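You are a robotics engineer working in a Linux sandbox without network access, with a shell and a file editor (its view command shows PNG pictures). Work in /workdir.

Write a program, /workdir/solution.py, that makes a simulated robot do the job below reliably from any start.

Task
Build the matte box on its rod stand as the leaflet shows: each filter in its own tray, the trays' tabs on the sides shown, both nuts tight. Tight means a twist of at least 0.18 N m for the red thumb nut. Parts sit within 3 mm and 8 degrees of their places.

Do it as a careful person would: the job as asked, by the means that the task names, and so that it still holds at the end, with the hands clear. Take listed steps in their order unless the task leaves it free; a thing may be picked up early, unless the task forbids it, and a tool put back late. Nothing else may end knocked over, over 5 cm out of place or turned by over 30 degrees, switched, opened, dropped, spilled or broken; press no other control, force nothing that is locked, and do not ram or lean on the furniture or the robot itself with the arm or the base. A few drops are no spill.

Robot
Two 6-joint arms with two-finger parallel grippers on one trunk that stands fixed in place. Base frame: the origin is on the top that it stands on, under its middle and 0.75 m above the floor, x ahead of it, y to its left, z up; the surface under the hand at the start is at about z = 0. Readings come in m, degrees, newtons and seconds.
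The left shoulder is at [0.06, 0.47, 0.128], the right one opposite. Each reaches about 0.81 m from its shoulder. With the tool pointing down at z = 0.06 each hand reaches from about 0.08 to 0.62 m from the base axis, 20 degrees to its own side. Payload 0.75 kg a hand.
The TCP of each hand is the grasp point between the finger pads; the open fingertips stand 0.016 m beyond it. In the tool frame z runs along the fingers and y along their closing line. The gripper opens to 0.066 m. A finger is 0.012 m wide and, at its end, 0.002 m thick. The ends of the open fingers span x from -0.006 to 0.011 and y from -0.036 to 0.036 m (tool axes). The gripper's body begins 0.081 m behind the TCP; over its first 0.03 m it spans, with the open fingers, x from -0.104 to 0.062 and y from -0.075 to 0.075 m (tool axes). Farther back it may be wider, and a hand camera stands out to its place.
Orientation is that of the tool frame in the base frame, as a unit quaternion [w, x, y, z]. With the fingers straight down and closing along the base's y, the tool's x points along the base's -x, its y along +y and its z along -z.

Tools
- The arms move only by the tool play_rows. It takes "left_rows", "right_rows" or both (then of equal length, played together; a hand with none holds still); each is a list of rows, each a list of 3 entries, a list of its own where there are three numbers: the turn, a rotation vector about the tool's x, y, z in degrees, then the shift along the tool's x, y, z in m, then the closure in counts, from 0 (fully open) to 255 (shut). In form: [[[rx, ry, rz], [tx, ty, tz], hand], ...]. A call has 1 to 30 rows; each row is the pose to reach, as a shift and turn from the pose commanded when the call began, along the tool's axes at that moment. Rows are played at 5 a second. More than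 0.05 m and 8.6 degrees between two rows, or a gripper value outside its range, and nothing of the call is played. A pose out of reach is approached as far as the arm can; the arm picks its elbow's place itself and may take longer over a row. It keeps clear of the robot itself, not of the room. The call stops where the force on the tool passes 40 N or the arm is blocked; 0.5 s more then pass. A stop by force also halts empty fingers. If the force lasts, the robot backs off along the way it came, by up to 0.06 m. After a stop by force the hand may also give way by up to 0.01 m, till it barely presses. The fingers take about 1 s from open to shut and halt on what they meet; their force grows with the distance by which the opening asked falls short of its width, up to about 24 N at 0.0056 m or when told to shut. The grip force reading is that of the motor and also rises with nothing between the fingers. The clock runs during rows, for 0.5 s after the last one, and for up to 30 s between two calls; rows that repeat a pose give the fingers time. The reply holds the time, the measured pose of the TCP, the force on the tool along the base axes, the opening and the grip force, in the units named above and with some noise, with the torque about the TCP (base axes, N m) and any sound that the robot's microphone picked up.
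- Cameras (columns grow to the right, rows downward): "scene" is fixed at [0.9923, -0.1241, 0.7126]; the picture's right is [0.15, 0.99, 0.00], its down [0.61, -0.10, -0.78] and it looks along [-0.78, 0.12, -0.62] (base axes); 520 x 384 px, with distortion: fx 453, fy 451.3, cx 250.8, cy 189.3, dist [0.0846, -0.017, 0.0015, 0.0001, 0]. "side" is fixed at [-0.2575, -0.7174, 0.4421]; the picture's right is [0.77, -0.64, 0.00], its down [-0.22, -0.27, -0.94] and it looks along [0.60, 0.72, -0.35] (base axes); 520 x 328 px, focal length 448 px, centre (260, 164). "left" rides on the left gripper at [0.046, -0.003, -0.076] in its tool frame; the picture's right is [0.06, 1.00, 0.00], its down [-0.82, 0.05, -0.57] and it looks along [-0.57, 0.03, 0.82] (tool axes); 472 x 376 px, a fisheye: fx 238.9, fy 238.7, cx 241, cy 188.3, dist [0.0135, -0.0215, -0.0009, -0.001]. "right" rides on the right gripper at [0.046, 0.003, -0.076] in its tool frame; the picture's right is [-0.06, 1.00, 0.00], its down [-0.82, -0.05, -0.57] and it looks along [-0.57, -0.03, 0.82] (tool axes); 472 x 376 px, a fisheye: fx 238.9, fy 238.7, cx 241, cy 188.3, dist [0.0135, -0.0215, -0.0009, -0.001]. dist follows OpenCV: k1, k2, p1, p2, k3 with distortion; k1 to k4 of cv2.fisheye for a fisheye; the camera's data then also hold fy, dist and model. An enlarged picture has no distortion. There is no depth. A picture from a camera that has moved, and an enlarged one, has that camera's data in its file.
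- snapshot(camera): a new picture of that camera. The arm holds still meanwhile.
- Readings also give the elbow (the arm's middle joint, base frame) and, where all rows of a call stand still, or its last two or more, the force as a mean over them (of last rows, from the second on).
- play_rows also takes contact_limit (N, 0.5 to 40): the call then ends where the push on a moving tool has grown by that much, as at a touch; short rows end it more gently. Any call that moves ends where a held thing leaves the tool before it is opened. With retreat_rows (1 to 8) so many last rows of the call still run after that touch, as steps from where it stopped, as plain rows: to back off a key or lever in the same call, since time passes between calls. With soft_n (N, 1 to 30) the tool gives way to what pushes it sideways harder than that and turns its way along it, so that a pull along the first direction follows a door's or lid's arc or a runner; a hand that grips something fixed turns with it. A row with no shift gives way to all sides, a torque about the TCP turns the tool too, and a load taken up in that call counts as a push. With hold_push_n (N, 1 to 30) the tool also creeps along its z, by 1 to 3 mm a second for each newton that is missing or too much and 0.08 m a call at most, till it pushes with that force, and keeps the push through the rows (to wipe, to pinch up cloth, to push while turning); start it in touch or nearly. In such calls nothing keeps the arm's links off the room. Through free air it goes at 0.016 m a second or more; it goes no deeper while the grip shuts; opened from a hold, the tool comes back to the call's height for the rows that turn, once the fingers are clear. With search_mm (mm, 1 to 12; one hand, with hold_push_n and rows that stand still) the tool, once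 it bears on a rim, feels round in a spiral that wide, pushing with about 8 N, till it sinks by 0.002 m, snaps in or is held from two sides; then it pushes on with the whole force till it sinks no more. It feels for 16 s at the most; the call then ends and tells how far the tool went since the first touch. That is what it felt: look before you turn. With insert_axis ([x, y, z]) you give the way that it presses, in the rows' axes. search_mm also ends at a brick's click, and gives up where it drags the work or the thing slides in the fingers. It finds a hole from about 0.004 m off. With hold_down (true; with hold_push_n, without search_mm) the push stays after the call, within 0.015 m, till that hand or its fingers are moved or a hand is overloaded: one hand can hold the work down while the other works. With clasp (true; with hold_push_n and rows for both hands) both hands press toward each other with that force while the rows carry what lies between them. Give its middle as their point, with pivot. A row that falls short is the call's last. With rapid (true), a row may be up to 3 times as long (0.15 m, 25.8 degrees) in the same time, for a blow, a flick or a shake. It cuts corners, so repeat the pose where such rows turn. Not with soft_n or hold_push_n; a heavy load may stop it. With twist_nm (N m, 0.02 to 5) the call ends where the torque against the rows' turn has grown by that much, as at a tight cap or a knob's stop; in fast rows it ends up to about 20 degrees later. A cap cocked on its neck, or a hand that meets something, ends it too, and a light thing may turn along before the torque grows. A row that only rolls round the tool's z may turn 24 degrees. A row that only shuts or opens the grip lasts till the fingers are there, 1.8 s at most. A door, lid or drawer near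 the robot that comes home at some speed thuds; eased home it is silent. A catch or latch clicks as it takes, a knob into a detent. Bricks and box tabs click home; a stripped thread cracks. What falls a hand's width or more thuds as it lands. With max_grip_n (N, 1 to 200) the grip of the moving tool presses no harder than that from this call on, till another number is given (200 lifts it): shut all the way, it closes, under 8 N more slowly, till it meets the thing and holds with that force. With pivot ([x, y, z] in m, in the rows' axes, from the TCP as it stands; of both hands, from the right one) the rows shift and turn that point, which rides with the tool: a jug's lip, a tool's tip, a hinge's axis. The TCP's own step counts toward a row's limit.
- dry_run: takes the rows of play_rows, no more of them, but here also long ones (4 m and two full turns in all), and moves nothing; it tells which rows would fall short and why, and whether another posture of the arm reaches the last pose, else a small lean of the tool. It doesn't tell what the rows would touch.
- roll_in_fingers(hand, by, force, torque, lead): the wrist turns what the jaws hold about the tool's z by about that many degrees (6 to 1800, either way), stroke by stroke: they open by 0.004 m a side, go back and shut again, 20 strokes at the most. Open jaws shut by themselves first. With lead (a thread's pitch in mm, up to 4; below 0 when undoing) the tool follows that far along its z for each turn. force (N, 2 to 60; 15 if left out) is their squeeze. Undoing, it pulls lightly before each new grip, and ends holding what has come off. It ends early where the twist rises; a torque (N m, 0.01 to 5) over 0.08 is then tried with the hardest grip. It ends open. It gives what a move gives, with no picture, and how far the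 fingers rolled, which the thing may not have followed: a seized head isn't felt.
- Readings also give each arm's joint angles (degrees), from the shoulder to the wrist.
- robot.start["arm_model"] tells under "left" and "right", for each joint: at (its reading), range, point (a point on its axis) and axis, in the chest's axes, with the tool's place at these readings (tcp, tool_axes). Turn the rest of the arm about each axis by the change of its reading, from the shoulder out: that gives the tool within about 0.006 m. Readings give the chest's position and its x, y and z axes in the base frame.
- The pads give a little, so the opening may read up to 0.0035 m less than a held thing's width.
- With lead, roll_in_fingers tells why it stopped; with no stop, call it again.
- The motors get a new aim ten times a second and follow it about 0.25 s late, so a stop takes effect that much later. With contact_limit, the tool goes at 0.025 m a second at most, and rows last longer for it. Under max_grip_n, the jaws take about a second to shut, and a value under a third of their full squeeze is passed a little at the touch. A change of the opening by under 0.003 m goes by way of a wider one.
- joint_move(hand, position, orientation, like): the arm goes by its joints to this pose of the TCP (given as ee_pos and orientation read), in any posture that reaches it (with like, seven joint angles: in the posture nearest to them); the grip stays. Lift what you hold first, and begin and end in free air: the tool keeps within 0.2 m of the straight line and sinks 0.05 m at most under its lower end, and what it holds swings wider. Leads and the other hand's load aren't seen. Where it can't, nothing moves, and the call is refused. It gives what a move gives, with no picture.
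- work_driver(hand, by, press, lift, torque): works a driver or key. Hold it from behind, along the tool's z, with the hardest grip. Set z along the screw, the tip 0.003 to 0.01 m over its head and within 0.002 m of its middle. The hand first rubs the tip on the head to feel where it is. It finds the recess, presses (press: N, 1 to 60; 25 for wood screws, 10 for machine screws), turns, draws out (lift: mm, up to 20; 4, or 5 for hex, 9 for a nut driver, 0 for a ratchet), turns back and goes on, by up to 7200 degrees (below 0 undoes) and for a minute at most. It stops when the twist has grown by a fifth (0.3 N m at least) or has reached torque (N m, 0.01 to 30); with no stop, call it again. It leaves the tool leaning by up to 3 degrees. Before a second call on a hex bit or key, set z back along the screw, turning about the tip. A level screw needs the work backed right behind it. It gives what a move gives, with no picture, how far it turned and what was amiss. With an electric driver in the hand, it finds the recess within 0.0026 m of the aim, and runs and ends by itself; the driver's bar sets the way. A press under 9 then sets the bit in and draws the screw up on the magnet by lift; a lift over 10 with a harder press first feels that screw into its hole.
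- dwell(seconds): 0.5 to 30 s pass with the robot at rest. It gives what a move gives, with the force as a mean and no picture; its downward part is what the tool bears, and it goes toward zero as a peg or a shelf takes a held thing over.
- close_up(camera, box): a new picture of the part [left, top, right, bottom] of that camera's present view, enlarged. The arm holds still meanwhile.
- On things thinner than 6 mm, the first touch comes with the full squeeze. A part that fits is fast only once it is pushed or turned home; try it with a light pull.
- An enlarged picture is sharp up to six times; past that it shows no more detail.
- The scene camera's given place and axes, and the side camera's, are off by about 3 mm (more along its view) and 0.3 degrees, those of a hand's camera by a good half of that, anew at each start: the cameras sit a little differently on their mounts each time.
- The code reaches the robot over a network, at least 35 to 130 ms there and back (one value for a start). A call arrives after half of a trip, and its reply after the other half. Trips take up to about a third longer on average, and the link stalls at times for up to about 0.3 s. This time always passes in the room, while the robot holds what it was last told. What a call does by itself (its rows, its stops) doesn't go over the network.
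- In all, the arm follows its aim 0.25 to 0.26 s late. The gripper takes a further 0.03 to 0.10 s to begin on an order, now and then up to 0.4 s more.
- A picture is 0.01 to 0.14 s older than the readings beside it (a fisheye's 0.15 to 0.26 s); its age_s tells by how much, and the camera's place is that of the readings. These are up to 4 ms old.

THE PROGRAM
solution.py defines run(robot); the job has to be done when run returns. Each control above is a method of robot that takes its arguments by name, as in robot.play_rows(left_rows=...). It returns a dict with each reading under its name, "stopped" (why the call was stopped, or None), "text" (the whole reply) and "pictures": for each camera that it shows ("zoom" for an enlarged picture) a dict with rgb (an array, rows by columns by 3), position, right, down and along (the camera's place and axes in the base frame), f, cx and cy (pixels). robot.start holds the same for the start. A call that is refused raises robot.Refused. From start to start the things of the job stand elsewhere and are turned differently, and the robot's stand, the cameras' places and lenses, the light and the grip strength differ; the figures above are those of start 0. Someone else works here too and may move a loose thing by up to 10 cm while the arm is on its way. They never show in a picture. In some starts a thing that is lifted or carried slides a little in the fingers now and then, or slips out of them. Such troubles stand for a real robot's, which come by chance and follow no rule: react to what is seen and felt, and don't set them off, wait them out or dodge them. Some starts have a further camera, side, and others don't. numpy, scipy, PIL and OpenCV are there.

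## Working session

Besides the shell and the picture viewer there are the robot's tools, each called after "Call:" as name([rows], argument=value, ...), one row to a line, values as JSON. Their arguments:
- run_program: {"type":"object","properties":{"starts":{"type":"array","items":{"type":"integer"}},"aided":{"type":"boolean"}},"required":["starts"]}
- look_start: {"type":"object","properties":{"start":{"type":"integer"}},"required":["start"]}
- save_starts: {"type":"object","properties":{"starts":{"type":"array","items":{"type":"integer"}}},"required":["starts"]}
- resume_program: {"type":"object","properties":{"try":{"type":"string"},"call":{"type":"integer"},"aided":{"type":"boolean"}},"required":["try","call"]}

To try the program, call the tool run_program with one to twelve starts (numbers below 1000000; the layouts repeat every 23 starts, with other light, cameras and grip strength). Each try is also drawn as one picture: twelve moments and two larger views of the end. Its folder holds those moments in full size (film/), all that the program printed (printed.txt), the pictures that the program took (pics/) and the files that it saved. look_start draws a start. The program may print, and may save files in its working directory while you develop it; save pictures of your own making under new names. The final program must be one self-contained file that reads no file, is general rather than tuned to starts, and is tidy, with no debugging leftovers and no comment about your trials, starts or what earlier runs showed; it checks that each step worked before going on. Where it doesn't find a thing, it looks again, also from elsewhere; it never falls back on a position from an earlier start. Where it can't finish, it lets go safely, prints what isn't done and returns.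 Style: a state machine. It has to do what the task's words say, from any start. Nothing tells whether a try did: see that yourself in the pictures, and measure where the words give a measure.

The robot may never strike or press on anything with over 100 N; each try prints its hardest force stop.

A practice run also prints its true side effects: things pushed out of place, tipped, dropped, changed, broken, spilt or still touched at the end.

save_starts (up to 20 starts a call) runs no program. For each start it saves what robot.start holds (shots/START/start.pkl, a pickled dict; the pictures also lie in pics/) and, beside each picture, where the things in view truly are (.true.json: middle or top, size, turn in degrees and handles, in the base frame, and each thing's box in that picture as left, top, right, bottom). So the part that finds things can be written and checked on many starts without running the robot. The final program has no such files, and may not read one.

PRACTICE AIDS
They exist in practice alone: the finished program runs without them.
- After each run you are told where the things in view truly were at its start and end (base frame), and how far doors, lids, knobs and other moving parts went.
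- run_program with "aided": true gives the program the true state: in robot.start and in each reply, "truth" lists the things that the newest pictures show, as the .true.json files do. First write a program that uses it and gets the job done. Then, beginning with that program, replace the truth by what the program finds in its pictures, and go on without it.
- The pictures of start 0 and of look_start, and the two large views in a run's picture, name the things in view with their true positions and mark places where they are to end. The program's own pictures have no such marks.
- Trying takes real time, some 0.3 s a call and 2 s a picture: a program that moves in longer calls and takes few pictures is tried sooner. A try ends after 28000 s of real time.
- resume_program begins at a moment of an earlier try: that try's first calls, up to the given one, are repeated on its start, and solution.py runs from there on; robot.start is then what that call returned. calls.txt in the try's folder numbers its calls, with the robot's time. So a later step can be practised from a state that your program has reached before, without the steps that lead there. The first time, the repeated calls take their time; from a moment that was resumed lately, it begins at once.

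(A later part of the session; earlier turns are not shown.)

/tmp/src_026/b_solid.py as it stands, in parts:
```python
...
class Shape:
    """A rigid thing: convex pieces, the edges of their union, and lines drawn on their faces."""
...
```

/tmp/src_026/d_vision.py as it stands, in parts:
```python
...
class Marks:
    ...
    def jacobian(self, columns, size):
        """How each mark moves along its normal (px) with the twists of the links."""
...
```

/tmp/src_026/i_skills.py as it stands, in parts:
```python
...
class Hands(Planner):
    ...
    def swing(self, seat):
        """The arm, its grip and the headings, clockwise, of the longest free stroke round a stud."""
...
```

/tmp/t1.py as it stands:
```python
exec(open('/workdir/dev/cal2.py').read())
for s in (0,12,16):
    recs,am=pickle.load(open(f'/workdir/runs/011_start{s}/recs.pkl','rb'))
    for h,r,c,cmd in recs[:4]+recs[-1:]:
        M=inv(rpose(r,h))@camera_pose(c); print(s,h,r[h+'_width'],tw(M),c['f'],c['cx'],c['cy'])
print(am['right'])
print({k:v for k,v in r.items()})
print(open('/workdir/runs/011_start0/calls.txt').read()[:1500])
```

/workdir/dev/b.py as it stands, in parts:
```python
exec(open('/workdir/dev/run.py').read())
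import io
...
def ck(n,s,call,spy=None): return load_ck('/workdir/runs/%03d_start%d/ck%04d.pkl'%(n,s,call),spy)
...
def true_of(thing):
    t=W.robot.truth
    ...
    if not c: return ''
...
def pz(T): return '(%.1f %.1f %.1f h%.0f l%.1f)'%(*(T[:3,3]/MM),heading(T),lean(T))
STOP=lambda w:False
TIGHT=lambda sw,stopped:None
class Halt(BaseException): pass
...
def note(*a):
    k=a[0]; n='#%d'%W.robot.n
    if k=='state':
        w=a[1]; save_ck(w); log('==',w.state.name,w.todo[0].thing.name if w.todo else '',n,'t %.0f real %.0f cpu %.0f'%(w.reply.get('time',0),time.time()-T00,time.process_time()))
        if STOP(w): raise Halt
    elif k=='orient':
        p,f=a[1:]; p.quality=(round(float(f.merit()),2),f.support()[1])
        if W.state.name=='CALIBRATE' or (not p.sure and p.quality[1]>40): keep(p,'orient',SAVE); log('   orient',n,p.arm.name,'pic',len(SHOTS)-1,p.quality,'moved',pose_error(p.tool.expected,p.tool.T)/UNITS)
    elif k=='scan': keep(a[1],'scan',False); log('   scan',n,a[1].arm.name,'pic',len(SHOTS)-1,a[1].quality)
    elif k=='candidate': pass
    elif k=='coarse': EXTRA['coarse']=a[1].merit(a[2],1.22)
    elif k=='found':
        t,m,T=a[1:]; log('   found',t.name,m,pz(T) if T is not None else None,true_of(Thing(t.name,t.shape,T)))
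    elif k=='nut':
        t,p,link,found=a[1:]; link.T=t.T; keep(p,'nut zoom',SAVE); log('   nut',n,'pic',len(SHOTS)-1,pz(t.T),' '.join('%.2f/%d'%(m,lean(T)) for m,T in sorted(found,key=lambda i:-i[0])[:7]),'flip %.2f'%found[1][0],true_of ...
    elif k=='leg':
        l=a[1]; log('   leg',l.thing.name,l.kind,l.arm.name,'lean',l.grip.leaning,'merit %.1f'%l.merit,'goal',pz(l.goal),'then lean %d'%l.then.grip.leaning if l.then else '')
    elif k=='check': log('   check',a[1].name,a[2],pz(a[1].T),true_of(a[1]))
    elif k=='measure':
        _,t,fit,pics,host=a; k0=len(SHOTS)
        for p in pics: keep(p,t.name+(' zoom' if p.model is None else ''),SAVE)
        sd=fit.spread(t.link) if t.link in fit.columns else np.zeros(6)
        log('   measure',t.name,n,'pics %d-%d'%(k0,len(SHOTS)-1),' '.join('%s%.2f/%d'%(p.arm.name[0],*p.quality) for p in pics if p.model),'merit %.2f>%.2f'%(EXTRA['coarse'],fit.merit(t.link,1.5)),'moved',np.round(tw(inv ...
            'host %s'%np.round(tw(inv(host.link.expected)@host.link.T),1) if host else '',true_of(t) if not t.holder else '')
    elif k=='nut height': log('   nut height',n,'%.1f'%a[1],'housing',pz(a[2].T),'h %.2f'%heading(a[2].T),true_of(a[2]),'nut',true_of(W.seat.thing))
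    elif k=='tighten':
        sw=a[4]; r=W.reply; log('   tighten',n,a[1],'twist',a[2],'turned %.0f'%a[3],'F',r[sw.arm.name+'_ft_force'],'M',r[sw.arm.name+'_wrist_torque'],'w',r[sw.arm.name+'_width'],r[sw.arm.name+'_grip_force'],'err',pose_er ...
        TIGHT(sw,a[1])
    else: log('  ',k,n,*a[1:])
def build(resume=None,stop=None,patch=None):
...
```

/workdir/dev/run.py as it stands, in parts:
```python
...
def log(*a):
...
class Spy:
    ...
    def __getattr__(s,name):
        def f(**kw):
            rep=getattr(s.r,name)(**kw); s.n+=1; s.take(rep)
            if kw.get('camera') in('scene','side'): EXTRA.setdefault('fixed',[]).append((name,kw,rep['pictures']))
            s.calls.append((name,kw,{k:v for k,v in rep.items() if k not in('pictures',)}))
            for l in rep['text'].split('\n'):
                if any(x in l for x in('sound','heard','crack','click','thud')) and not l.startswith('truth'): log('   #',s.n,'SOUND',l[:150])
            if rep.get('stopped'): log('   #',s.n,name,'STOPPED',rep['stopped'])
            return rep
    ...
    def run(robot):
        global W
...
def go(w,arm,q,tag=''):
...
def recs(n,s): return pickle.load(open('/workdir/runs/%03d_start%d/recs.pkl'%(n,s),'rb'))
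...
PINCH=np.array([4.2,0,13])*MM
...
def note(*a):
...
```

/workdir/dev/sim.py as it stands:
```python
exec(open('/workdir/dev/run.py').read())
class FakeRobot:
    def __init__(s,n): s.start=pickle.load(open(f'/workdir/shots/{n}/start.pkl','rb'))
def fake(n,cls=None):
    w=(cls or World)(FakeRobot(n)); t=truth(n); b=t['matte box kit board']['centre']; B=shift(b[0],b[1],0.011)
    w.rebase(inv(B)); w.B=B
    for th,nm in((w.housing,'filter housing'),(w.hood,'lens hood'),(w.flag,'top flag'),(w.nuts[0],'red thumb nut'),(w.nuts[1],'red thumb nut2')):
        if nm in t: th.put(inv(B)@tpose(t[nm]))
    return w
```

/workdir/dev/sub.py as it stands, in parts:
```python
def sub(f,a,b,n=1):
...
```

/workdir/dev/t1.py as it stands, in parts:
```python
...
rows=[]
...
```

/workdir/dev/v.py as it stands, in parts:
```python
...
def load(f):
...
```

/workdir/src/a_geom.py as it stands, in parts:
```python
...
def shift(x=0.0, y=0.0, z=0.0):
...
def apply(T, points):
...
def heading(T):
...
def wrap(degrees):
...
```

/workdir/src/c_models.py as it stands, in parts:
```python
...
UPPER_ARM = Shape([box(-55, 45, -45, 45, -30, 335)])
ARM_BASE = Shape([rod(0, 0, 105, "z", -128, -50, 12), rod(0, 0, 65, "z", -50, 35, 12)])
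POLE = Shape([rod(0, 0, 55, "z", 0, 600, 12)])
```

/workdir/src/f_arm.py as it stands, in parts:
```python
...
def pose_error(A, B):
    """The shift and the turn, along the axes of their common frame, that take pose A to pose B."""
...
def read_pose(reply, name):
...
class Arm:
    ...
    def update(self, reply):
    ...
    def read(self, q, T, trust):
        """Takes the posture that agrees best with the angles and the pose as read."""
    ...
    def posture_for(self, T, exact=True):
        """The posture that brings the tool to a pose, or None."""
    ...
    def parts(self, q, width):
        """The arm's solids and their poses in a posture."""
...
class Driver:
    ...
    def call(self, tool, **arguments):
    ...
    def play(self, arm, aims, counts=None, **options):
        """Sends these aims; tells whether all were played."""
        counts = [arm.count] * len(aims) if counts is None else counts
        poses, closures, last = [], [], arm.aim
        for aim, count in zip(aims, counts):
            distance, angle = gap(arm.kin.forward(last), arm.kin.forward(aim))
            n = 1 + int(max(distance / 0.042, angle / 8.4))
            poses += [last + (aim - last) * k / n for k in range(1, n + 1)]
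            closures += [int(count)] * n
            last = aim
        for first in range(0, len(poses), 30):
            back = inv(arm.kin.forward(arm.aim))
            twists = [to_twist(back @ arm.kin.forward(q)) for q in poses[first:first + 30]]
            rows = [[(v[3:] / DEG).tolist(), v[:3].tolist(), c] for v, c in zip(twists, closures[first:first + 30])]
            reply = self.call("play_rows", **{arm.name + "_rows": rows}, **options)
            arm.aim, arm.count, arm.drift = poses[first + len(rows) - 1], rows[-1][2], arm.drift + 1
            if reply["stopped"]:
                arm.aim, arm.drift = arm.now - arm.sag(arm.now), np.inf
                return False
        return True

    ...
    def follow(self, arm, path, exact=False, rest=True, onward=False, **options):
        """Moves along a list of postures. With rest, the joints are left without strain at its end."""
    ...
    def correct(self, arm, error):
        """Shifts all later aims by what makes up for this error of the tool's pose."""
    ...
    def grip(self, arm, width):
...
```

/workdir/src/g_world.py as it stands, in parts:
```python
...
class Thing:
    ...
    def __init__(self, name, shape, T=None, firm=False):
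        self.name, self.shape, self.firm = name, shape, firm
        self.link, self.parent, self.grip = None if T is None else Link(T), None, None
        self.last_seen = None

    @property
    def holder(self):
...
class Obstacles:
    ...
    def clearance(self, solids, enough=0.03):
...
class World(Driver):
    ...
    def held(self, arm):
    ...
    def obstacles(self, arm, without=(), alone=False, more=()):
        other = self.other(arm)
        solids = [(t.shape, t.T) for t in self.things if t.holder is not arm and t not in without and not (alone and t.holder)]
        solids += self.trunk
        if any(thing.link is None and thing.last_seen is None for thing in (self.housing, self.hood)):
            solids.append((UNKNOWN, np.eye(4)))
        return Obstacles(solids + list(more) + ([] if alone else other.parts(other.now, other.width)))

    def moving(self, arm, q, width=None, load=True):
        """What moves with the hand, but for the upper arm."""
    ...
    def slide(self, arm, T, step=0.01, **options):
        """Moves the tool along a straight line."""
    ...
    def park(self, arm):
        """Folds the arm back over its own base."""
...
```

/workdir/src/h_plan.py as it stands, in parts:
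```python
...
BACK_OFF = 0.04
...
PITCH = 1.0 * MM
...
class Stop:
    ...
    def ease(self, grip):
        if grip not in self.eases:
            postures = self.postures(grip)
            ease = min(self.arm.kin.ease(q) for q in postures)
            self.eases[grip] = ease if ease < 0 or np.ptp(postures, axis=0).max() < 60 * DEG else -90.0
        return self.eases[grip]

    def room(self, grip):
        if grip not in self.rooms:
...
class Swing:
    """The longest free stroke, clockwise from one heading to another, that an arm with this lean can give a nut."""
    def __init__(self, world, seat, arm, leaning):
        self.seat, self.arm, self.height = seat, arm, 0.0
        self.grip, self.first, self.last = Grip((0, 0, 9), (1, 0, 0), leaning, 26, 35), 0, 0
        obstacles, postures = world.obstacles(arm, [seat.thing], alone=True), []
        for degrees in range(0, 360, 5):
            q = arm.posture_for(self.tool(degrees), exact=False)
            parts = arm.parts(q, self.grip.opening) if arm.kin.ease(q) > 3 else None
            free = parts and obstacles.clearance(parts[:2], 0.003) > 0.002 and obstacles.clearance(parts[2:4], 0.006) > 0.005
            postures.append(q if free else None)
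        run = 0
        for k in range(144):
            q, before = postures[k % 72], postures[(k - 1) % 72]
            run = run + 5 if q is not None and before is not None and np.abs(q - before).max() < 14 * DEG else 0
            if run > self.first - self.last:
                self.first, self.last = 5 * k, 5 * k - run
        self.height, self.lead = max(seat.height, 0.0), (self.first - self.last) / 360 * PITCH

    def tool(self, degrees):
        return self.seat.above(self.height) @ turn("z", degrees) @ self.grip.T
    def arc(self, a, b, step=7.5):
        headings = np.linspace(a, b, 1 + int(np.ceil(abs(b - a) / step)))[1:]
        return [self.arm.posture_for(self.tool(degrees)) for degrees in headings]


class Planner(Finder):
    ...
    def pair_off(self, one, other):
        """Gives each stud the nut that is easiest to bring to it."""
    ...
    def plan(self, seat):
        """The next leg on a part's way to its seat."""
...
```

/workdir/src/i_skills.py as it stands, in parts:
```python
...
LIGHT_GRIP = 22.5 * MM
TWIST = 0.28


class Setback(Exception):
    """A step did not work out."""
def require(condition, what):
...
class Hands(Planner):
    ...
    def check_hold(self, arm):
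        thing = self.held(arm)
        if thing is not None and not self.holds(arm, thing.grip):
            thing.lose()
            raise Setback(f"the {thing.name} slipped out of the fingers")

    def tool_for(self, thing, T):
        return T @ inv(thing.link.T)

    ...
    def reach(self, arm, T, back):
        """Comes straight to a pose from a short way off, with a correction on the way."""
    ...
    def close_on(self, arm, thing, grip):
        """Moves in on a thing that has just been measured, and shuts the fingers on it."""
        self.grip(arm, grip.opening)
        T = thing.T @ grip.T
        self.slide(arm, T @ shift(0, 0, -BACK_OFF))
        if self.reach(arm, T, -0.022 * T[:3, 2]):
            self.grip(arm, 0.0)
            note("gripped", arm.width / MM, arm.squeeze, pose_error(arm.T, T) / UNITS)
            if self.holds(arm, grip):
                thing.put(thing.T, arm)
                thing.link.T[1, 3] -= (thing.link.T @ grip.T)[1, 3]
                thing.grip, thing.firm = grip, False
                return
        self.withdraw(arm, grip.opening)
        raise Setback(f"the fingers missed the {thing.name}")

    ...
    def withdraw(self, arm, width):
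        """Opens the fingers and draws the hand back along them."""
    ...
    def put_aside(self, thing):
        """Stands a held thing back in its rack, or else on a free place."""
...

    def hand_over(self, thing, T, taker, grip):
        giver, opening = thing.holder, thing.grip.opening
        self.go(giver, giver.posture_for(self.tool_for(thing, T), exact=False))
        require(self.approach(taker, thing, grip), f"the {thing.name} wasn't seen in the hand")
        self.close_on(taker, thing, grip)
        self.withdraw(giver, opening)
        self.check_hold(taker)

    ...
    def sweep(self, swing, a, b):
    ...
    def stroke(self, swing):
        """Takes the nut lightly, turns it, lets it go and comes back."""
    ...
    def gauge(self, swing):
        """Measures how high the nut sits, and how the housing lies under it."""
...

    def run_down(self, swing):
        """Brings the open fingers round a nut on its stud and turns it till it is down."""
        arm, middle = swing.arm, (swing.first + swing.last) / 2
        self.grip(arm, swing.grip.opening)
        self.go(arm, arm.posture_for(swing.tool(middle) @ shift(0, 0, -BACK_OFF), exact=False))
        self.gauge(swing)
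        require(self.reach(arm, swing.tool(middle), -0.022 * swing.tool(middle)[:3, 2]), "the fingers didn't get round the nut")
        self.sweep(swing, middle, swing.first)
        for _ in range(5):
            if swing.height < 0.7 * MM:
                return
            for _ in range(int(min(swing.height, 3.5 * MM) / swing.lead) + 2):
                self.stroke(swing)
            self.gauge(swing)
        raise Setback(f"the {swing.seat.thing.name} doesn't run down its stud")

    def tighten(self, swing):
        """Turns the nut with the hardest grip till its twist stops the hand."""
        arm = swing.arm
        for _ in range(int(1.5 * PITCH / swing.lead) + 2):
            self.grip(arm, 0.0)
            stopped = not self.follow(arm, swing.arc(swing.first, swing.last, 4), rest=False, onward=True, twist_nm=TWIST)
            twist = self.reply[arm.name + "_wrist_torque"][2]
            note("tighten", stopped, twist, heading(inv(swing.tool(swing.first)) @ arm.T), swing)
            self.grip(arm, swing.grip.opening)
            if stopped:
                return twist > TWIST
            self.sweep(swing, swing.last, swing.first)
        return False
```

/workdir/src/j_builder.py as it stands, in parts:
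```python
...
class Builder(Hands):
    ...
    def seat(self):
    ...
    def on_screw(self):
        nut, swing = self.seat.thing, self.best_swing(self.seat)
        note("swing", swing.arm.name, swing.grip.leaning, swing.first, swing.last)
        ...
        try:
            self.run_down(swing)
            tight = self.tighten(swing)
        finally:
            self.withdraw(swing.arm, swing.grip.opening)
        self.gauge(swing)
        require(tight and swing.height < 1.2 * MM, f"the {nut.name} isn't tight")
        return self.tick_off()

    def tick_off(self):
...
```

```bash
cd /workdir && sed -i "1s/.*/exec(open('\/workdir\/dev\/sim.py').read())/" dev/t1.py && python3 dev/t1.py | cut -c1-600
```

```text
[('every row is in reach', 338), ('right hand would fall short: row #, # (row #: joint # at its end (# is at the shoulder); short by # m and # de', 44), ("right hand would fall short: row # (row #: the arm would meet the robot's body; short by # m and # degrees; no", 34), ('right hand would fall short: row #, #, # (row #: joint # at its end (# is at the shoulder); short by # m and #', 2), ("right hand would fall short: row # (row #: the arm would meet the robot's body; short by # m and # degrees; an", 2)]
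420 36.0
["right hand would fall short: row 5 (row 5: the arm would meet the robot's body; short by 0.017 m and 0.0 degrees; no clear posture reaches the last pose from here; it does with the tool turned by [-14.0, 5.0, -1.0] degrees about the base axes)", "right hand would fall short: row 5 (row 5: the arm would meet the robot's body; short by 0.057 m and 0.0 degrees; no clear posture reaches the last pose from here; it does with the tool turned by [-10.0, 6.0, -9.0] degrees about the base axes)"]
fingers-base hand-base fingers-pole hand-pole fore-pole fingers-upper hand-upper
[[ 10.  46.  36.  54. 100.  36.  54.]
 [  9.  35.  36.  78. 100.  36.  29.]
 [  9.  23.  36. 100. 100.  36.  45.]
 [  8.  37.  35.  38. 100.  35.  38.]
 [ 24.   7.  35.  41. 100.  35.  41.]
 [  7.  34.  37. 100. 100.  37.  38.]
 [  7.  12.  36. 100. 100.  36.  21.]
 [ 14.   7.  37. 100. 100.  37.  20.]
 [  7.  28.  36.  86. 100.  36.  34.]
 [  6.  27.  37. 100. 100.  37.  33.]
 [  7.   6.  37. 100. 100.  37.  19.]
 [  6.  33.  35.  33. 100.  35.  33.]
 [  5.  22.  37. 100. 100.  37.  33.]
 [  5.  16.  36.  78. 100.  36.  34.]
 [  5.  33.  36.  83. 100.  36.  29.]
 [  5.  31.  36.  94. 100.  36.  34.]
 [  4.  17.  37. 100. 100.  37.  30.]
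 [  4.  20.  36. 100. 100.  36.  34.]
 [  3.  20.  36. 100. 100.  36.  26.]
 [  3.  16.  38. 100. 100.  30.  23.]
 [  3.  35.  35.  67. 100.  35.  34.]
 [  2.  19.  38. 100. 100.  38.  33.]
 [  2.  17.  36.  97. 100.  36.  25.]
 [  2.  23.  36.  96. 100.  36.  43.]
 [  2.  11.  37. 100. 100.  27.  22.]]
```

```bash
cd /workdir && cat > dev/t1.py <<'E'
exec(open('/workdir/dev/b.py').read())
np.set_printoptions(linewidth=200,suppress=True,precision=2)
r=recs(27,0); w=ck(27,0,252); arm=w.left; sw=Swing(w,w.seat,arm,20); sw.height=0
print(sw.first,sw.last)
P=apply(w.seat.T,(0,0,0.009))
for n in (209,210,211,213,214,215,216,218,219,220,221,223,225,226,260,261,265,266,270,271,275,276,280,281):
    rep=r['calls'][n-1][2]
    if 'left_width' not in rep: continue
    arm.update(rep); T=arm.T; q=arm.now
    a=heading(inv(w.seat.T)@T@inv(sw.grip.T))
    R0=read_pose(rep,'left'); W_=np.r_[rep['left_ft_force'],rep['left_wrist_torque']]
    qq=arm.posture_for(sw.tool(sw.first if abs(wrap(a-sw.first))<20 else sw.last))
    print(n,'h %.1f'%a,'nut in tool',(apply(inv(T),P)-PINCH)*1e3,'dq',(q-qq)/DEG,'tau',arm.kin.jacobian(q).T@W_,'w',rep['left_width'])
print(np.array([arm.posture_for(sw.tool(a)) for a in np.linspace(sw.first,sw.last,5)])/DEG)
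ob=w.obstacles(arm,[w.seat.thing],alone=True)
for a in np.linspace(sw.first,sw.last,5):
    P_=arm.parts(arm.posture_for(sw.tool(a)),0.025); print(a,[round(ob.clearance([p],0.05)*1e3,1) for p in P_[:4]])
E
python3 dev/t1.py
```

```text
125 45
210 h 125.6 nut in tool [0.69 0.74 0.73] dq [-0.22  0.05 -0.25  0.52  0.22 -0.99] tau [ 0.11  0.1   2.22 -0.04  1.56  0.04] w 0.0251
211 h 45.2 nut in tool [ 4.61  1.19 -0.35] dq [-0.42  0.01 -0.24 -0.11  0.23 -0.69] tau [-0.73 -1.07  0.42 -0.37  0.99 -0.21] w 0.0245
213 h 45.2 nut in tool [ 4.61  1.04 -0.32] dq [-0.42  0.02 -0.25 -0.12  0.2  -0.7 ] tau [ 0.24 -0.68 -0.8   0.01 -0.39 -0.03] w 0.0346
214 h 125.4 nut in tool [ 0.68  0.1  -1.2 ] dq [-0.24  0.24 -0.21  0.83 -0.05 -0.99] tau [ 0.28  0.23 -0.96  0.15 -0.83  0.02] w 0.0346
215 h 125.6 nut in tool [ 0.77  0.69 -1.12] dq [-0.26  0.24 -0.22  0.71 -0.07 -1.18] tau [-0.25 -0.77 -1.82  0.1  -1.02  0.11] w 0.0247
216 h 45.2 nut in tool [ 2.12  1.16 -0.57] dq [-0.3  -0.03 -0.02  0.19  0.12 -0.59] tau [-1.58  0.77  3.01 -0.04  2.56 -0.06] w 0.0245
218 h 45.2 nut in tool [ 2.04  1.06 -0.61] dq [-0.3  -0.02 -0.02  0.19  0.1  -0.58] tau [ 0.42 -0.03 -0.47  0.13 -0.42 -0.04] w 0.0346
219 h 125.6 nut in tool [ 1.8  -0.19  0.08] dq [-0.14  0.2  -0.44  0.63  0.13 -0.98] tau [0.34 0.49 0.77 0.09 0.38 0.02] w 0.0346
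220 h 125.6 nut in tool [1.66 0.53 0.13] dq [-0.18  0.2  -0.44  0.5   0.14 -1.  ] tau [-0.1   0.2   0.22 -0.02  0.11 -0.06] w 0.0245
221 h 45.2 nut in tool [ 3.09  0.99 -0.13] dq [-0.29 -0.23  0.26 -0.08 -0.2  -0.48] tau [-1.68  0.37  3.04 -0.12  2.75 -0.09] w 0.0245
223 h 45.3 nut in tool [ 2.97  1.03 -0.2 ] dq [-0.27 -0.24  0.32 -0.12 -0.23 -0.48] tau [-0.11 -0.67 -0.81 -0.12 -0.41  0.  ] w 0.0346
225 h 125.6 nut in tool [0.39 0.86 0.68] dq [-0.15 -0.   -0.14  0.23  0.15 -0.9 ] tau [ 0.19  0.21  0.55 -0.08  0.32 -0.1 ] w 0.0245
226 h 45.2 nut in tool [3.29 1.01 0.05] dq [-0.29  0.14 -0.46 -0.08  0.5  -0.65] tau [-1.66  0.88  3.27 -0.05  2.76 -0.06] w 0.0245
260 h 124.3 nut in tool [-0.33  0.8   0.05] dq [ 0.15  0.12 -0.28 -0.8   0.4   1.18] tau [-0.35 -0.05  1.61 -0.02  1.17 -0.01] w 0.0243
261 h 45.1 nut in tool [ 3.87  1.09 -1.29] dq [-0.33 -0.13  0.28 -0.31 -0.28 -0.3 ] tau [-1.48  0.4   2.79 -0.14  2.48 -0.16] w 0.0249
265 h 124.3 nut in tool [-0.49  0.78  0.41] dq [ 0.18  0.02 -0.15 -0.9   0.33  1.2 ] tau [-0.5   0.13  1.78 -0.19  1.22 -0.03] w 0.0243
266 h 44.7 nut in tool [ 4.25  1.11 -1.13] dq [-0.34  0.04 -0.07 -0.34  0.08  0.02] tau [-1.05  0.59  2.78 -0.01  2.45 -0.16] w 0.0249
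270 h 124.5 nut in tool [ 0.3   0.77 -0.65] dq [ 0.22  0.14 -0.17 -0.99 -0.    1.12] tau [ 0.16  0.42  0.53  0.07  0.23 -0.04] w 0.0243
271 h 44.5 nut in tool [ 8.62  1.09 -3.39] dq [-0.83  0.46 -0.74 -0.31  0.31 -0.39] tau [-2.21  0.86  2.61 -0.37  2.08 -0.09] w 0.0239
275 h 124.2 nut in tool [2.03 0.63 0.56] dq [ 0.22  0.16 -0.5  -0.89  0.13  1.32] tau [ 0.08 -0.99 -1.78  0.04 -0.86 -0.01] w 0.0243
276 h 44.2 nut in tool [14.83  0.85 -4.39] dq [-1.34 -0.05  0.06 -0.72 -0.91 -0.1 ] tau [-2.3   0.17  1.36 -0.62  1.16 -0.16] w 0.0205
280 h 124.6 nut in tool [-0.36 -2.2  -0.96] dq [ 0.39  0.17 -0.17 -0.58  0.24  1.08] tau [ 0.56 -0.09  0.87  0.23  0.7   0.01] w 0.0245
281 h 45.4 nut in tool [-2.26 -1.23 -0.05] dq [ 0.17  0.24 -0.34  0.2   0.12 -0.27] tau [-0.96  0.63  3.    0.06  2.58 -0.2 ] w 0.0251
[[-62.75  32.09  74.43   4.68  55.65 -10.62]
 [-59.95  32.34  73.96  -5.04  56.38  16.67]
 [-57.4   34.48  70.19 -12.99  61.88  42.12]
 [-55.58  38.41  63.2  -17.57  70.86  63.99]
 [-54.69  44.05  52.94 -19.2   82.09  82.67]]
125.0 [3.8, 4.1, 4.3, 50.0]
105.0 [3.9, 4.2, 7.3, 50.0]
85.0 [4.2, 4.3, 6.9, 50.0]
65.0 [4.3, 4.3, 16.5, 50.0]
45.0 [4.4, 4.3, 9.4, 50.0]
```

```bash
cd /workdir && cat > /tmp/e.py <<'E'
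exec(open('/workdir/dev/sub.py').read())
# --- the robot's own guard
sub('c_models.py','''ARM_BASE = Shape([rod(0, 0, 105, "z", -128, -50, 12), rod(0, 0, 65, "z", -50, 35, 12)])
POLE = Shape([rod(0, 0, 55, "z", 0, 600, 12)])''','''ARM_BASE, ARM_BASE_GUARD = (Shape([rod(0, 0, 105 + more, "z", -128, more - 50, 12), rod(0, 0, 65 + more, "z", more - 50, more + 35, 12)])
                            for more in (0, 13))
POLE, POLE_GUARD = (Shape([rod(0, 0, 55 + more, "z", 0, 600, 12)]) for more in (0, 10))''')
sub('g_world.py','''        solids += self.trunk
''','''        solids += [(POLE_GUARD if shape is POLE else ARM_BASE_GUARD, T) for shape, T in self.trunk]
''')
sub('f_arm.py','''            if reply["stopped"]:''','''            if reply["stopped"] or "out of reach" in reply["text"]:''')
# --- grips that missed
sub('g_world.py','''        self.last_seen = None

''','''        self.last_seen, self.misses = None, []

''')
sub('h_plan.py','''            self.eases[grip] = ease if ease < 0 or np.ptp(postures, axis=0).max() < 60 * DEG else -90.0
''','''            self.eases[grip] = ease if ease < 0 or np.ptp(postures, axis=0).max() < 60 * DEG else -90.0
            for distance, angle in (gap(T, self.T @ grip.T) for arm, T in self.thing.misses if arm is self.arm):
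                self.eases[grip] = min(self.eases[grip], 15) * (0.6 if distance < 0.02 and angle < 35 else 1)
''')
sub('i_skills.py','''        self.withdraw(arm, grip.opening)
        raise Setback(f"the fingers missed''','''        thing.misses.append((arm, T))
        self.withdraw(arm, grip.opening)
        raise Setback(f"the fingers missed''')
# --- screwing
s=open('/workdir/src/i_skills.py').read()
i=s.index('    def run_down(self, swing):')
s=s[:i]+'''    def run_down(self, swing):
        """Brings the open fingers round a nut on its stud and turns it till it sinks no more."""
        T = swing.tool(swing.middle)
        require(self.reach(swing.arm, T, -0.022 * T[:3, 2]), "the fingers didn't get round the nut")
        self.sweep(swing, swing.middle, swing.first)
        before = np.inf
        while MM < swing.height < before - 0.5 * MM:
            before = swing.height
            for _ in range(int(min(swing.height, 3.5 * MM) / swing.lead) + 2):
                self.stroke(swing)
            self.gauge(swing)

    def tighten(self, swing):
        """Turns the nut in short steps with the hardest grip, which gives way to side forces, till the wrist has
        felt a high twist several times; tells whether it has."""
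        arm, degrees, high = swing.arm, swing.first, 0
        for _ in range(70):
            self.grip(arm, 0.0)
            require(self.follow(arm, swing.arc(degrees, degrees - STEP, 4), rest=False, onward=True), "turning the nut was stopped")
            axes = read_pose(self.reply, arm.name)[:3, :3]
            push, twist = self.reply[arm.name + "_ft_force"] @ axes[:, 1], -(self.reply[arm.name + "_wrist_torque"] @ axes[:, 2])
            note("tighten", degrees, twist, push, swing)
            self.correct(arm, np.r_[arm.T[:3, 1] * push * YIELD, 0, 0, 0])
            degrees, high = degrees - STEP, high + (twist > TWIST)
            if high == 4:
                return True
            if twist > TWIST / 2 or degrees - STEP < swing.last:
                again = swing.middle + STEP / 2 if twist > TWIST / 2 else swing.first
                self.grip(arm, swing.grip.opening)
                self.sweep(swing, degrees, again)
                degrees = again
        return False
'''
open('/workdir/src/i_skills.py','w').write(s)
sub('i_skills.py','TWIST = 0.28\n','TWIST = 0.25\nSTEP = 16\nYIELD = 0.25 * MM\n')
sub('h_plan.py','''        self.height, self.lead = max(seat.height, 0.0), (self.first - self.last) / 360 * PITCH
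''','''        self.height, self.lead = max(seat.height, 0.0), (self.first - self.last) / 360 * PITCH
        self.middle = (self.first + self.last) / 2
''')
sub('h_plan.py','''np.linspace(a, b, 1 + int(np.ceil(abs(b - a) / step)))[1:]''','''np.linspace(a, b, 2 + int(0.999 * abs(b - a) / step))[1:]''')
sub('j_builder.py','''        try:
            self.run_down(swing)
            tight = self.tighten(swing)
        finally:
            self.withdraw(swing.arm, swing.grip.opening)
        self.gauge(swing)
        require(tight and swing.height < 1.2 * MM, f"the {nut.name} isn't tight")
''','''        self.grip(swing.arm, swing.grip.opening)
        self.go(swing.arm, swing.arm.posture_for(swing.tool(swing.middle) @ shift(0, 0, -BACK_OFF), exact=False))
        self.gauge(swing)
        try:
            self.run_down(swing)
            tight = self.tighten(swing)
        finally:
            self.withdraw(swing.arm, swing.grip.opening)
        self.gauge(swing)
        require(tight and swing.height < 3 * MM, f"the {nut.name} isn't tight")
''')
sub('j_builder.py','''            thing = self.held(arm)
            with suppress(Setback, self.robot.Refused):
                if thing is not None:
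                    self.put_aside(thing)
            with suppress(self.robot.Refused):
                self.park(arm)
''','''            for way_out in (self.put_aside, self.let_down):
                with suppress(Setback, self.robot.Refused):
                    if self.held(arm) is not None:
                        way_out(self.held(arm))
            with suppress(self.robot.Refused):
                self.park(arm)
''')
sub('i_skills.py','''    def hand_over(self''','''    def let_down(self, thing):
        """Lowers a held thing as far as there is room under it, and lets it go."""
        arm, obstacles = thing.holder, self.obstacles(thing.holder)
        T = arm.T
        while (q := arm.posture_for(shift(0, 0, -3 * MM) @ T)) is not None and obstacles.clearance(self.moving(arm, q)) > 0:
            T = shift(0, 0, -3 * MM) @ T
        self.slide(arm, T)
        self.withdraw(arm, thing.grip.opening)

    def hand_over(self''')
sub('/workdir/dev/b.py','''        sw=a[4]; r=W.reply; log('   tighten',n,a[1],'twist',a[2],'turned %.0f'%a[3],'F',r[sw.arm.name+'_ft_force'],'M',r[sw.arm.name+'_wrist_torque'],'w',r[sw.arm.name+'_width'],r[sw.arm.name+'_grip_force'],'err',pose_error(sw.arm.T,sw.tool(sw.first+a[3]))[:3]/MM)
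        TIGHT(sw,a[1])
''','''        sw=a[4]; r=W.reply; y=''
        if TIGHT and a[2]>0.12: W.call('snapshot',camera=sw.arm.name); y=true_of(W.seat.thing)
        log('   tighten',n,a[1],'twist %.2f push %.1f'%(a[2],a[3]),'w',r[sw.arm.name+'_width'],r[sw.arm.name+'_grip_force'],'nut in tool',(apply(inv(sw.arm.T)@W.seat.T,(0,0,.009))-PINCH)/MM,y)
''')
sub('/workdir/dev/b.py','TIGHT=lambda sw,stopped:None','''TIGHT=False
def which(w):
    for n in range(40):
        s=pickle.load(open('/workdir/shots/%d/start.pkl'%n,'rb'))
        if np.abs(np.array(s['left_ee_pos'])-w.robot.start['left_ee_pos']).max()<0.001 and np.abs(np.array(s['right_ee_pos'])-w.robot.start['right_ee_pos']).max()<0.001: return n
def skip(w,*things): w.todo=[s for s in w.todo if s.thing not in things]''')
sub('/workdir/dev/run.py',"""            if rep.get('stopped'):""","""            if 'out of reach' in rep['text']: log('   #',s.n,'STOPPED short',[l[60:] for l in rep['text'].split('\\n') if 'out of reach' in l])
            if rep.get('stopped'):""")
E
python3 /tmp/e.py; cat dev/t_plan.py; cat > dev/t1.py <<'E'
exec(open('/workdir/dev/b.py').read())
w=ck(27,22,82)
for t in w.everything: t.misses=[]
t=time.time(); w.pair_off(*w.todo[:2]); l=w.plan(w.seat); print(l.arm.name,l.kind,l.merit,l.grip.leaning,time.time()-t, pz(l.thing.T))
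P=l.arm.parts(l.arm.posture_for(l.thing.T@l.grip.T),l.grip.opening); print([Obstacles(w.trunk).clearance([(s,shift(0,0,0)@T)],0.1) for s,T in P[:3]])
E
python3 dev/t1.py
```

```text
exec(open('/workdir/dev/sim.py').read())
def d(l): return '--' if l.grip is None else '%s%s%+d:%.0f%s'%(l.arm.name[0],'' if l.kind=='fit' else '>'+l.kind[0],l.grip.leaning,l.merit,'(%d,%d,%d)'%(*(l.goal[:2,3]/MM),heading(l.goal)) if l.kind!='fit' else '')+(' %+d f%d'%(l.then.grip.leaning,abs(wrap(heading(l.then.goal)+90))>90) if l.then else '')
for n in eval(sys.argv[1]):
    w=fake(n,Planner); t0=time.time(); out=[]
    if 'top flag' in truth(n): w.flag.put(lying(FLAG,turn('z',heading(w.flag.T))@turn('y',truth(n)['top flag']['tilt']),*apply(w.flag.T,[0,0,.024])[:2]))
    for t in w.nuts: t.put(lying(NUT,np.eye(4),*t.T[:2,3]))
    for seat in seats_of(w):
        for k in range(2):
            l=w.plan(seat); out.append(seat.thing.name[:3]+' '+d(l))
            if l.kind!='rest': break
            seat.thing.put(l.goal)
        seat.thing.put(seat.T)
    print(n,np.round(w.B[:2,3]*1000),'|'.join(out),'%.0fs'%(time.time()-t0),flush=True)
right fit 13.445875114370393 25 2.2375905513763428 (-251.1 -252.1 0.0 h-132 l0.0)
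[np.float64(0.015166338405654626), np.float64(0.015166443684155467), 0.02938859723508358]
```

```bash
cd /workdir && cat > solution.py <<'E'
exec(open('/workdir/dev/b.py').read())
def patch(w):
    global TIGHT
    w.PATIENCE=4; TIGHT=True
    n=which(w); log('start',n)
    if n in (5,12): skip(w,*w.nuts)
run=build(patch=patch)
E
```

```text
(no output)
```

Call:
run_program(starts=[0,22,5,12], aided=true)

```text
start 0: the program ran to its end; ended at 1343 s after 616 calls; force stops 0; side effects: none; picture: runs/029_start0/film.png
truly, at the start (base frame, m): filter housing middle [0.484, 0.279, 0.064], turned -92.0 degrees; blue filter tray middle [0.256, 0.08, 0.076], turned -90.0 degrees; yellow filter tray middle [0.234, 0.138, 0.076], turned 90.0 degrees; grey square filter middle [0.245, 0.242, 0.061], turned -90.0 degrees; orange square filter middle [0.245, 0.192, 0.061], turned -90.0 degrees; lens hood middle [0.156, -0.339, 0.072], turned -105.0 degrees; top flag middle [0.415, -0.342, 0.035], turned -90.0 degrees; red thumb nut middle [0.385, -0.092, 0.018], turned -67.0 degrees; red thumb nut middle [0.169, -0.033, 0.018], turned 107.0 degrees; rod stand middle [0.295, -0.075, 0.042], turned -90.0 degrees; matte box kit board middle [0.405, -0.07, 0.024], turned -90.0 degrees; matte box leaflet middle [0.566, -0.07, 0.144], turned -90.0 degrees
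truly, at the end (base frame, m): filter housing middle [0.297, -0.057, 0.104], turned -91.0 degrees; blue filter tray middle [0.307, -0.076, 0.122], turned -91.0 degrees; yellow filter tray middle [0.234, 0.138, 0.076], turned 90.0 degrees; grey square filter middle [0.388, -0.018, 0.036], turned 178.0 degrees; orange square filter middle [0.245, 0.192, 0.061], turned -90.0 degrees; lens hood middle [0.156, -0.339, 0.072], turned -105.0 degrees; top flag middle [0.415, -0.341, 0.035], turned -90.0 degrees; red thumb nut middle [0.326, -0.025, 0.064], turned -155.0 degrees; red thumb nut middle [0.27, -0.023, 0.064], turned 52.0 degrees
Stopped: no grip suits the grey filter. Not done: grey filter, yellow tray, orange filter, hood, flag.

start 22: the program ran to its end; ended at 1961 s after 841 calls; force stops 0; side effects: none; picture: runs/029_start22/film.png
truly, at the start (base frame, m): filter housing middle [0.479, 0.234, 0.064], turned 166.0 degrees; blue filter tray middle [0.206, 0.08, 0.076], turned -90.0 degrees; yellow filter tray middle [0.184, 0.138, 0.076], turned 90.0 degrees; grey square filter middle [0.195, 0.242, 0.061], turned -90.0 degrees; orange square filter middle [0.195, 0.192, 0.061], turned -90.0 degrees; lens hood middle [0.24, -0.387, 0.072], turned 0.0 degrees; top flag middle [0.365, -0.342, 0.035], turned -90.0 degrees; red thumb nut middle [0.264, 0.28, 0.012], turned 23.0 degrees; red thumb nut middle [0.106, -0.321, 0.018], turned -68.0 degrees; rod stand middle [0.245, -0.075, 0.042], turned -90.0 degrees; matte box kit board middle [0.355, -0.07, 0.024], turned -90.0 degrees; matte box leaflet middle [0.516, -0.07, 0.144], turned -90.0 degrees
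truly, at the end (base frame, m): filter housing middle [0.246, -0.057, 0.104], turned -90.0 degrees; blue filter tray middle [0.257, -0.076, 0.122], turned -90.0 degrees; yellow filter tray middle [0.234, -0.089, 0.122], turned 90.0 degrees; grey square filter middle [0.246, -0.076, 0.113], turned -90.0 degrees; orange square filter middle [0.245, -0.089, 0.113], turned 90.0 degrees; lens hood middle [0.246, -0.131, 0.118], turned -90.0 degrees; top flag middle [0.276, -0.159, 0.036], turned 104.0 degrees; red thumb nut middle [0.217, -0.025, 0.064], turned 169.0 degrees; red thumb nut middle [0.273, -0.025, 0.064], turned -77.0 degrees
Stopped: not all parts were found. Not done: flag.

start 5: the program ran to its end; ended at 800 s after 412 calls; force stops 0; side effects: none; picture: runs/029_start5/film.png
truly, at the start (base frame, m): filter housing middle [0.381, 0.252, 0.064], turned 124.0 degrees; blue filter tray middle [0.206, 0.08, 0.076], turned -90.0 degrees; yellow filter tray middle [0.184, 0.138, 0.076], turned 90.0 degrees; grey square filter middle [0.195, 0.242, 0.061], turned -90.0 degrees; orange square filter middle [0.195, 0.192, 0.061], turned -90.0 degrees; lens hood middle [0.142, -0.347, 0.072], turned -104.0 degrees; top flag middle [0.365, -0.342, 0.035], turned -90.0 degrees; red thumb nut middle [0.351, -0.092, 0.018], turned -146.0 degrees; red thumb nut middle [0.386, 0.038, 0.018], turned 134.0 degrees; rod stand middle [0.245, -0.075, 0.042], turned -90.0 degrees; matte box kit board middle [0.355, -0.07, 0.024], turned -90.0 degrees; matte box leaflet middle [0.516, -0.07, 0.144], turned -90.0 degrees
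truly, at the end (base frame, m): filter housing middle [0.246, -0.057, 0.104], turned -89.0 degrees; blue filter tray middle [0.257, -0.075, 0.122], turned -90.0 degrees; yellow filter tray middle [0.236, -0.09, 0.122], turned 91.0 degrees; grey square filter middle [0.245, -0.076, 0.113], turned -90.0 degrees; orange square filter middle [0.246, -0.09, 0.113], turned 91.0 degrees; lens hood middle [0.247, -0.13, 0.118], turned -89.0 degrees; top flag middle [0.248, -0.171, 0.185], turned -89.0 degrees; red thumb nut middle [0.351, -0.092, 0.018], turned -146.0 degrees; red thumb nut middle [0.386, 0.038, 0.018], turned 134.0 degrees
The matte box is built.

start 12: the program ran to its end; ended at 816 s after 432 calls; force stops 0; side effects: none; picture: runs/029_start12/film.png
truly, at the start (base frame, m): filter housing middle [0.447, 0.235, 0.064], turned -62.0 degrees; blue filter tray middle [0.206, 0.08, 0.076], turned -90.0 degrees; yellow filter tray middle [0.184, 0.138, 0.076], turned 90.0 degrees; grey square filter middle [0.195, 0.242, 0.061], turned -90.0 degrees; orange square filter middle [0.195, 0.192, 0.061], turned -90.0 degrees; lens hood middle [0.293, -0.254, 0.072], turned 92.0 degrees; top flag middle [0.224, -0.397, 0.008], turned 88.0 degrees; red thumb nut middle [0.101, -0.169, 0.018], turned 121.0 degrees; red thumb nut middle [0.328, -0.067, 0.018], turned 42.0 degrees; matte box leaflet middle [0.516, -0.07, 0.144], turned -90.0 degrees; rod stand middle [0.245, -0.075, 0.042], turned -90.0 degrees; matte box kit board middle [0.355, -0.07, 0.024], turned -90.0 degrees
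truly, at the end (base frame, m): filter housing middle [0.244, -0.057, 0.104], turned -91.0 degrees; blue filter tray middle [0.255, -0.077, 0.122], turned -91.0 degrees; yellow filter tray middle [0.232, -0.09, 0.122], turned 89.0 degrees; grey square filter middle [0.243, -0.076, 0.113], turned -91.0 degrees; orange square filter middle [0.243, -0.09, 0.113], turned 89.0 degrees; lens hood middle [0.243, -0.131, 0.118], turned -91.0 degrees; top flag middle [0.242, -0.172, 0.185], turned -91.0 degrees; red thumb nut middle [0.101, -0.169, 0.018], turned 121.0 degrees; red thumb nut middle [0.328, -0.067, 0.018], turned 42.0 degrees
The matte box is built.
```

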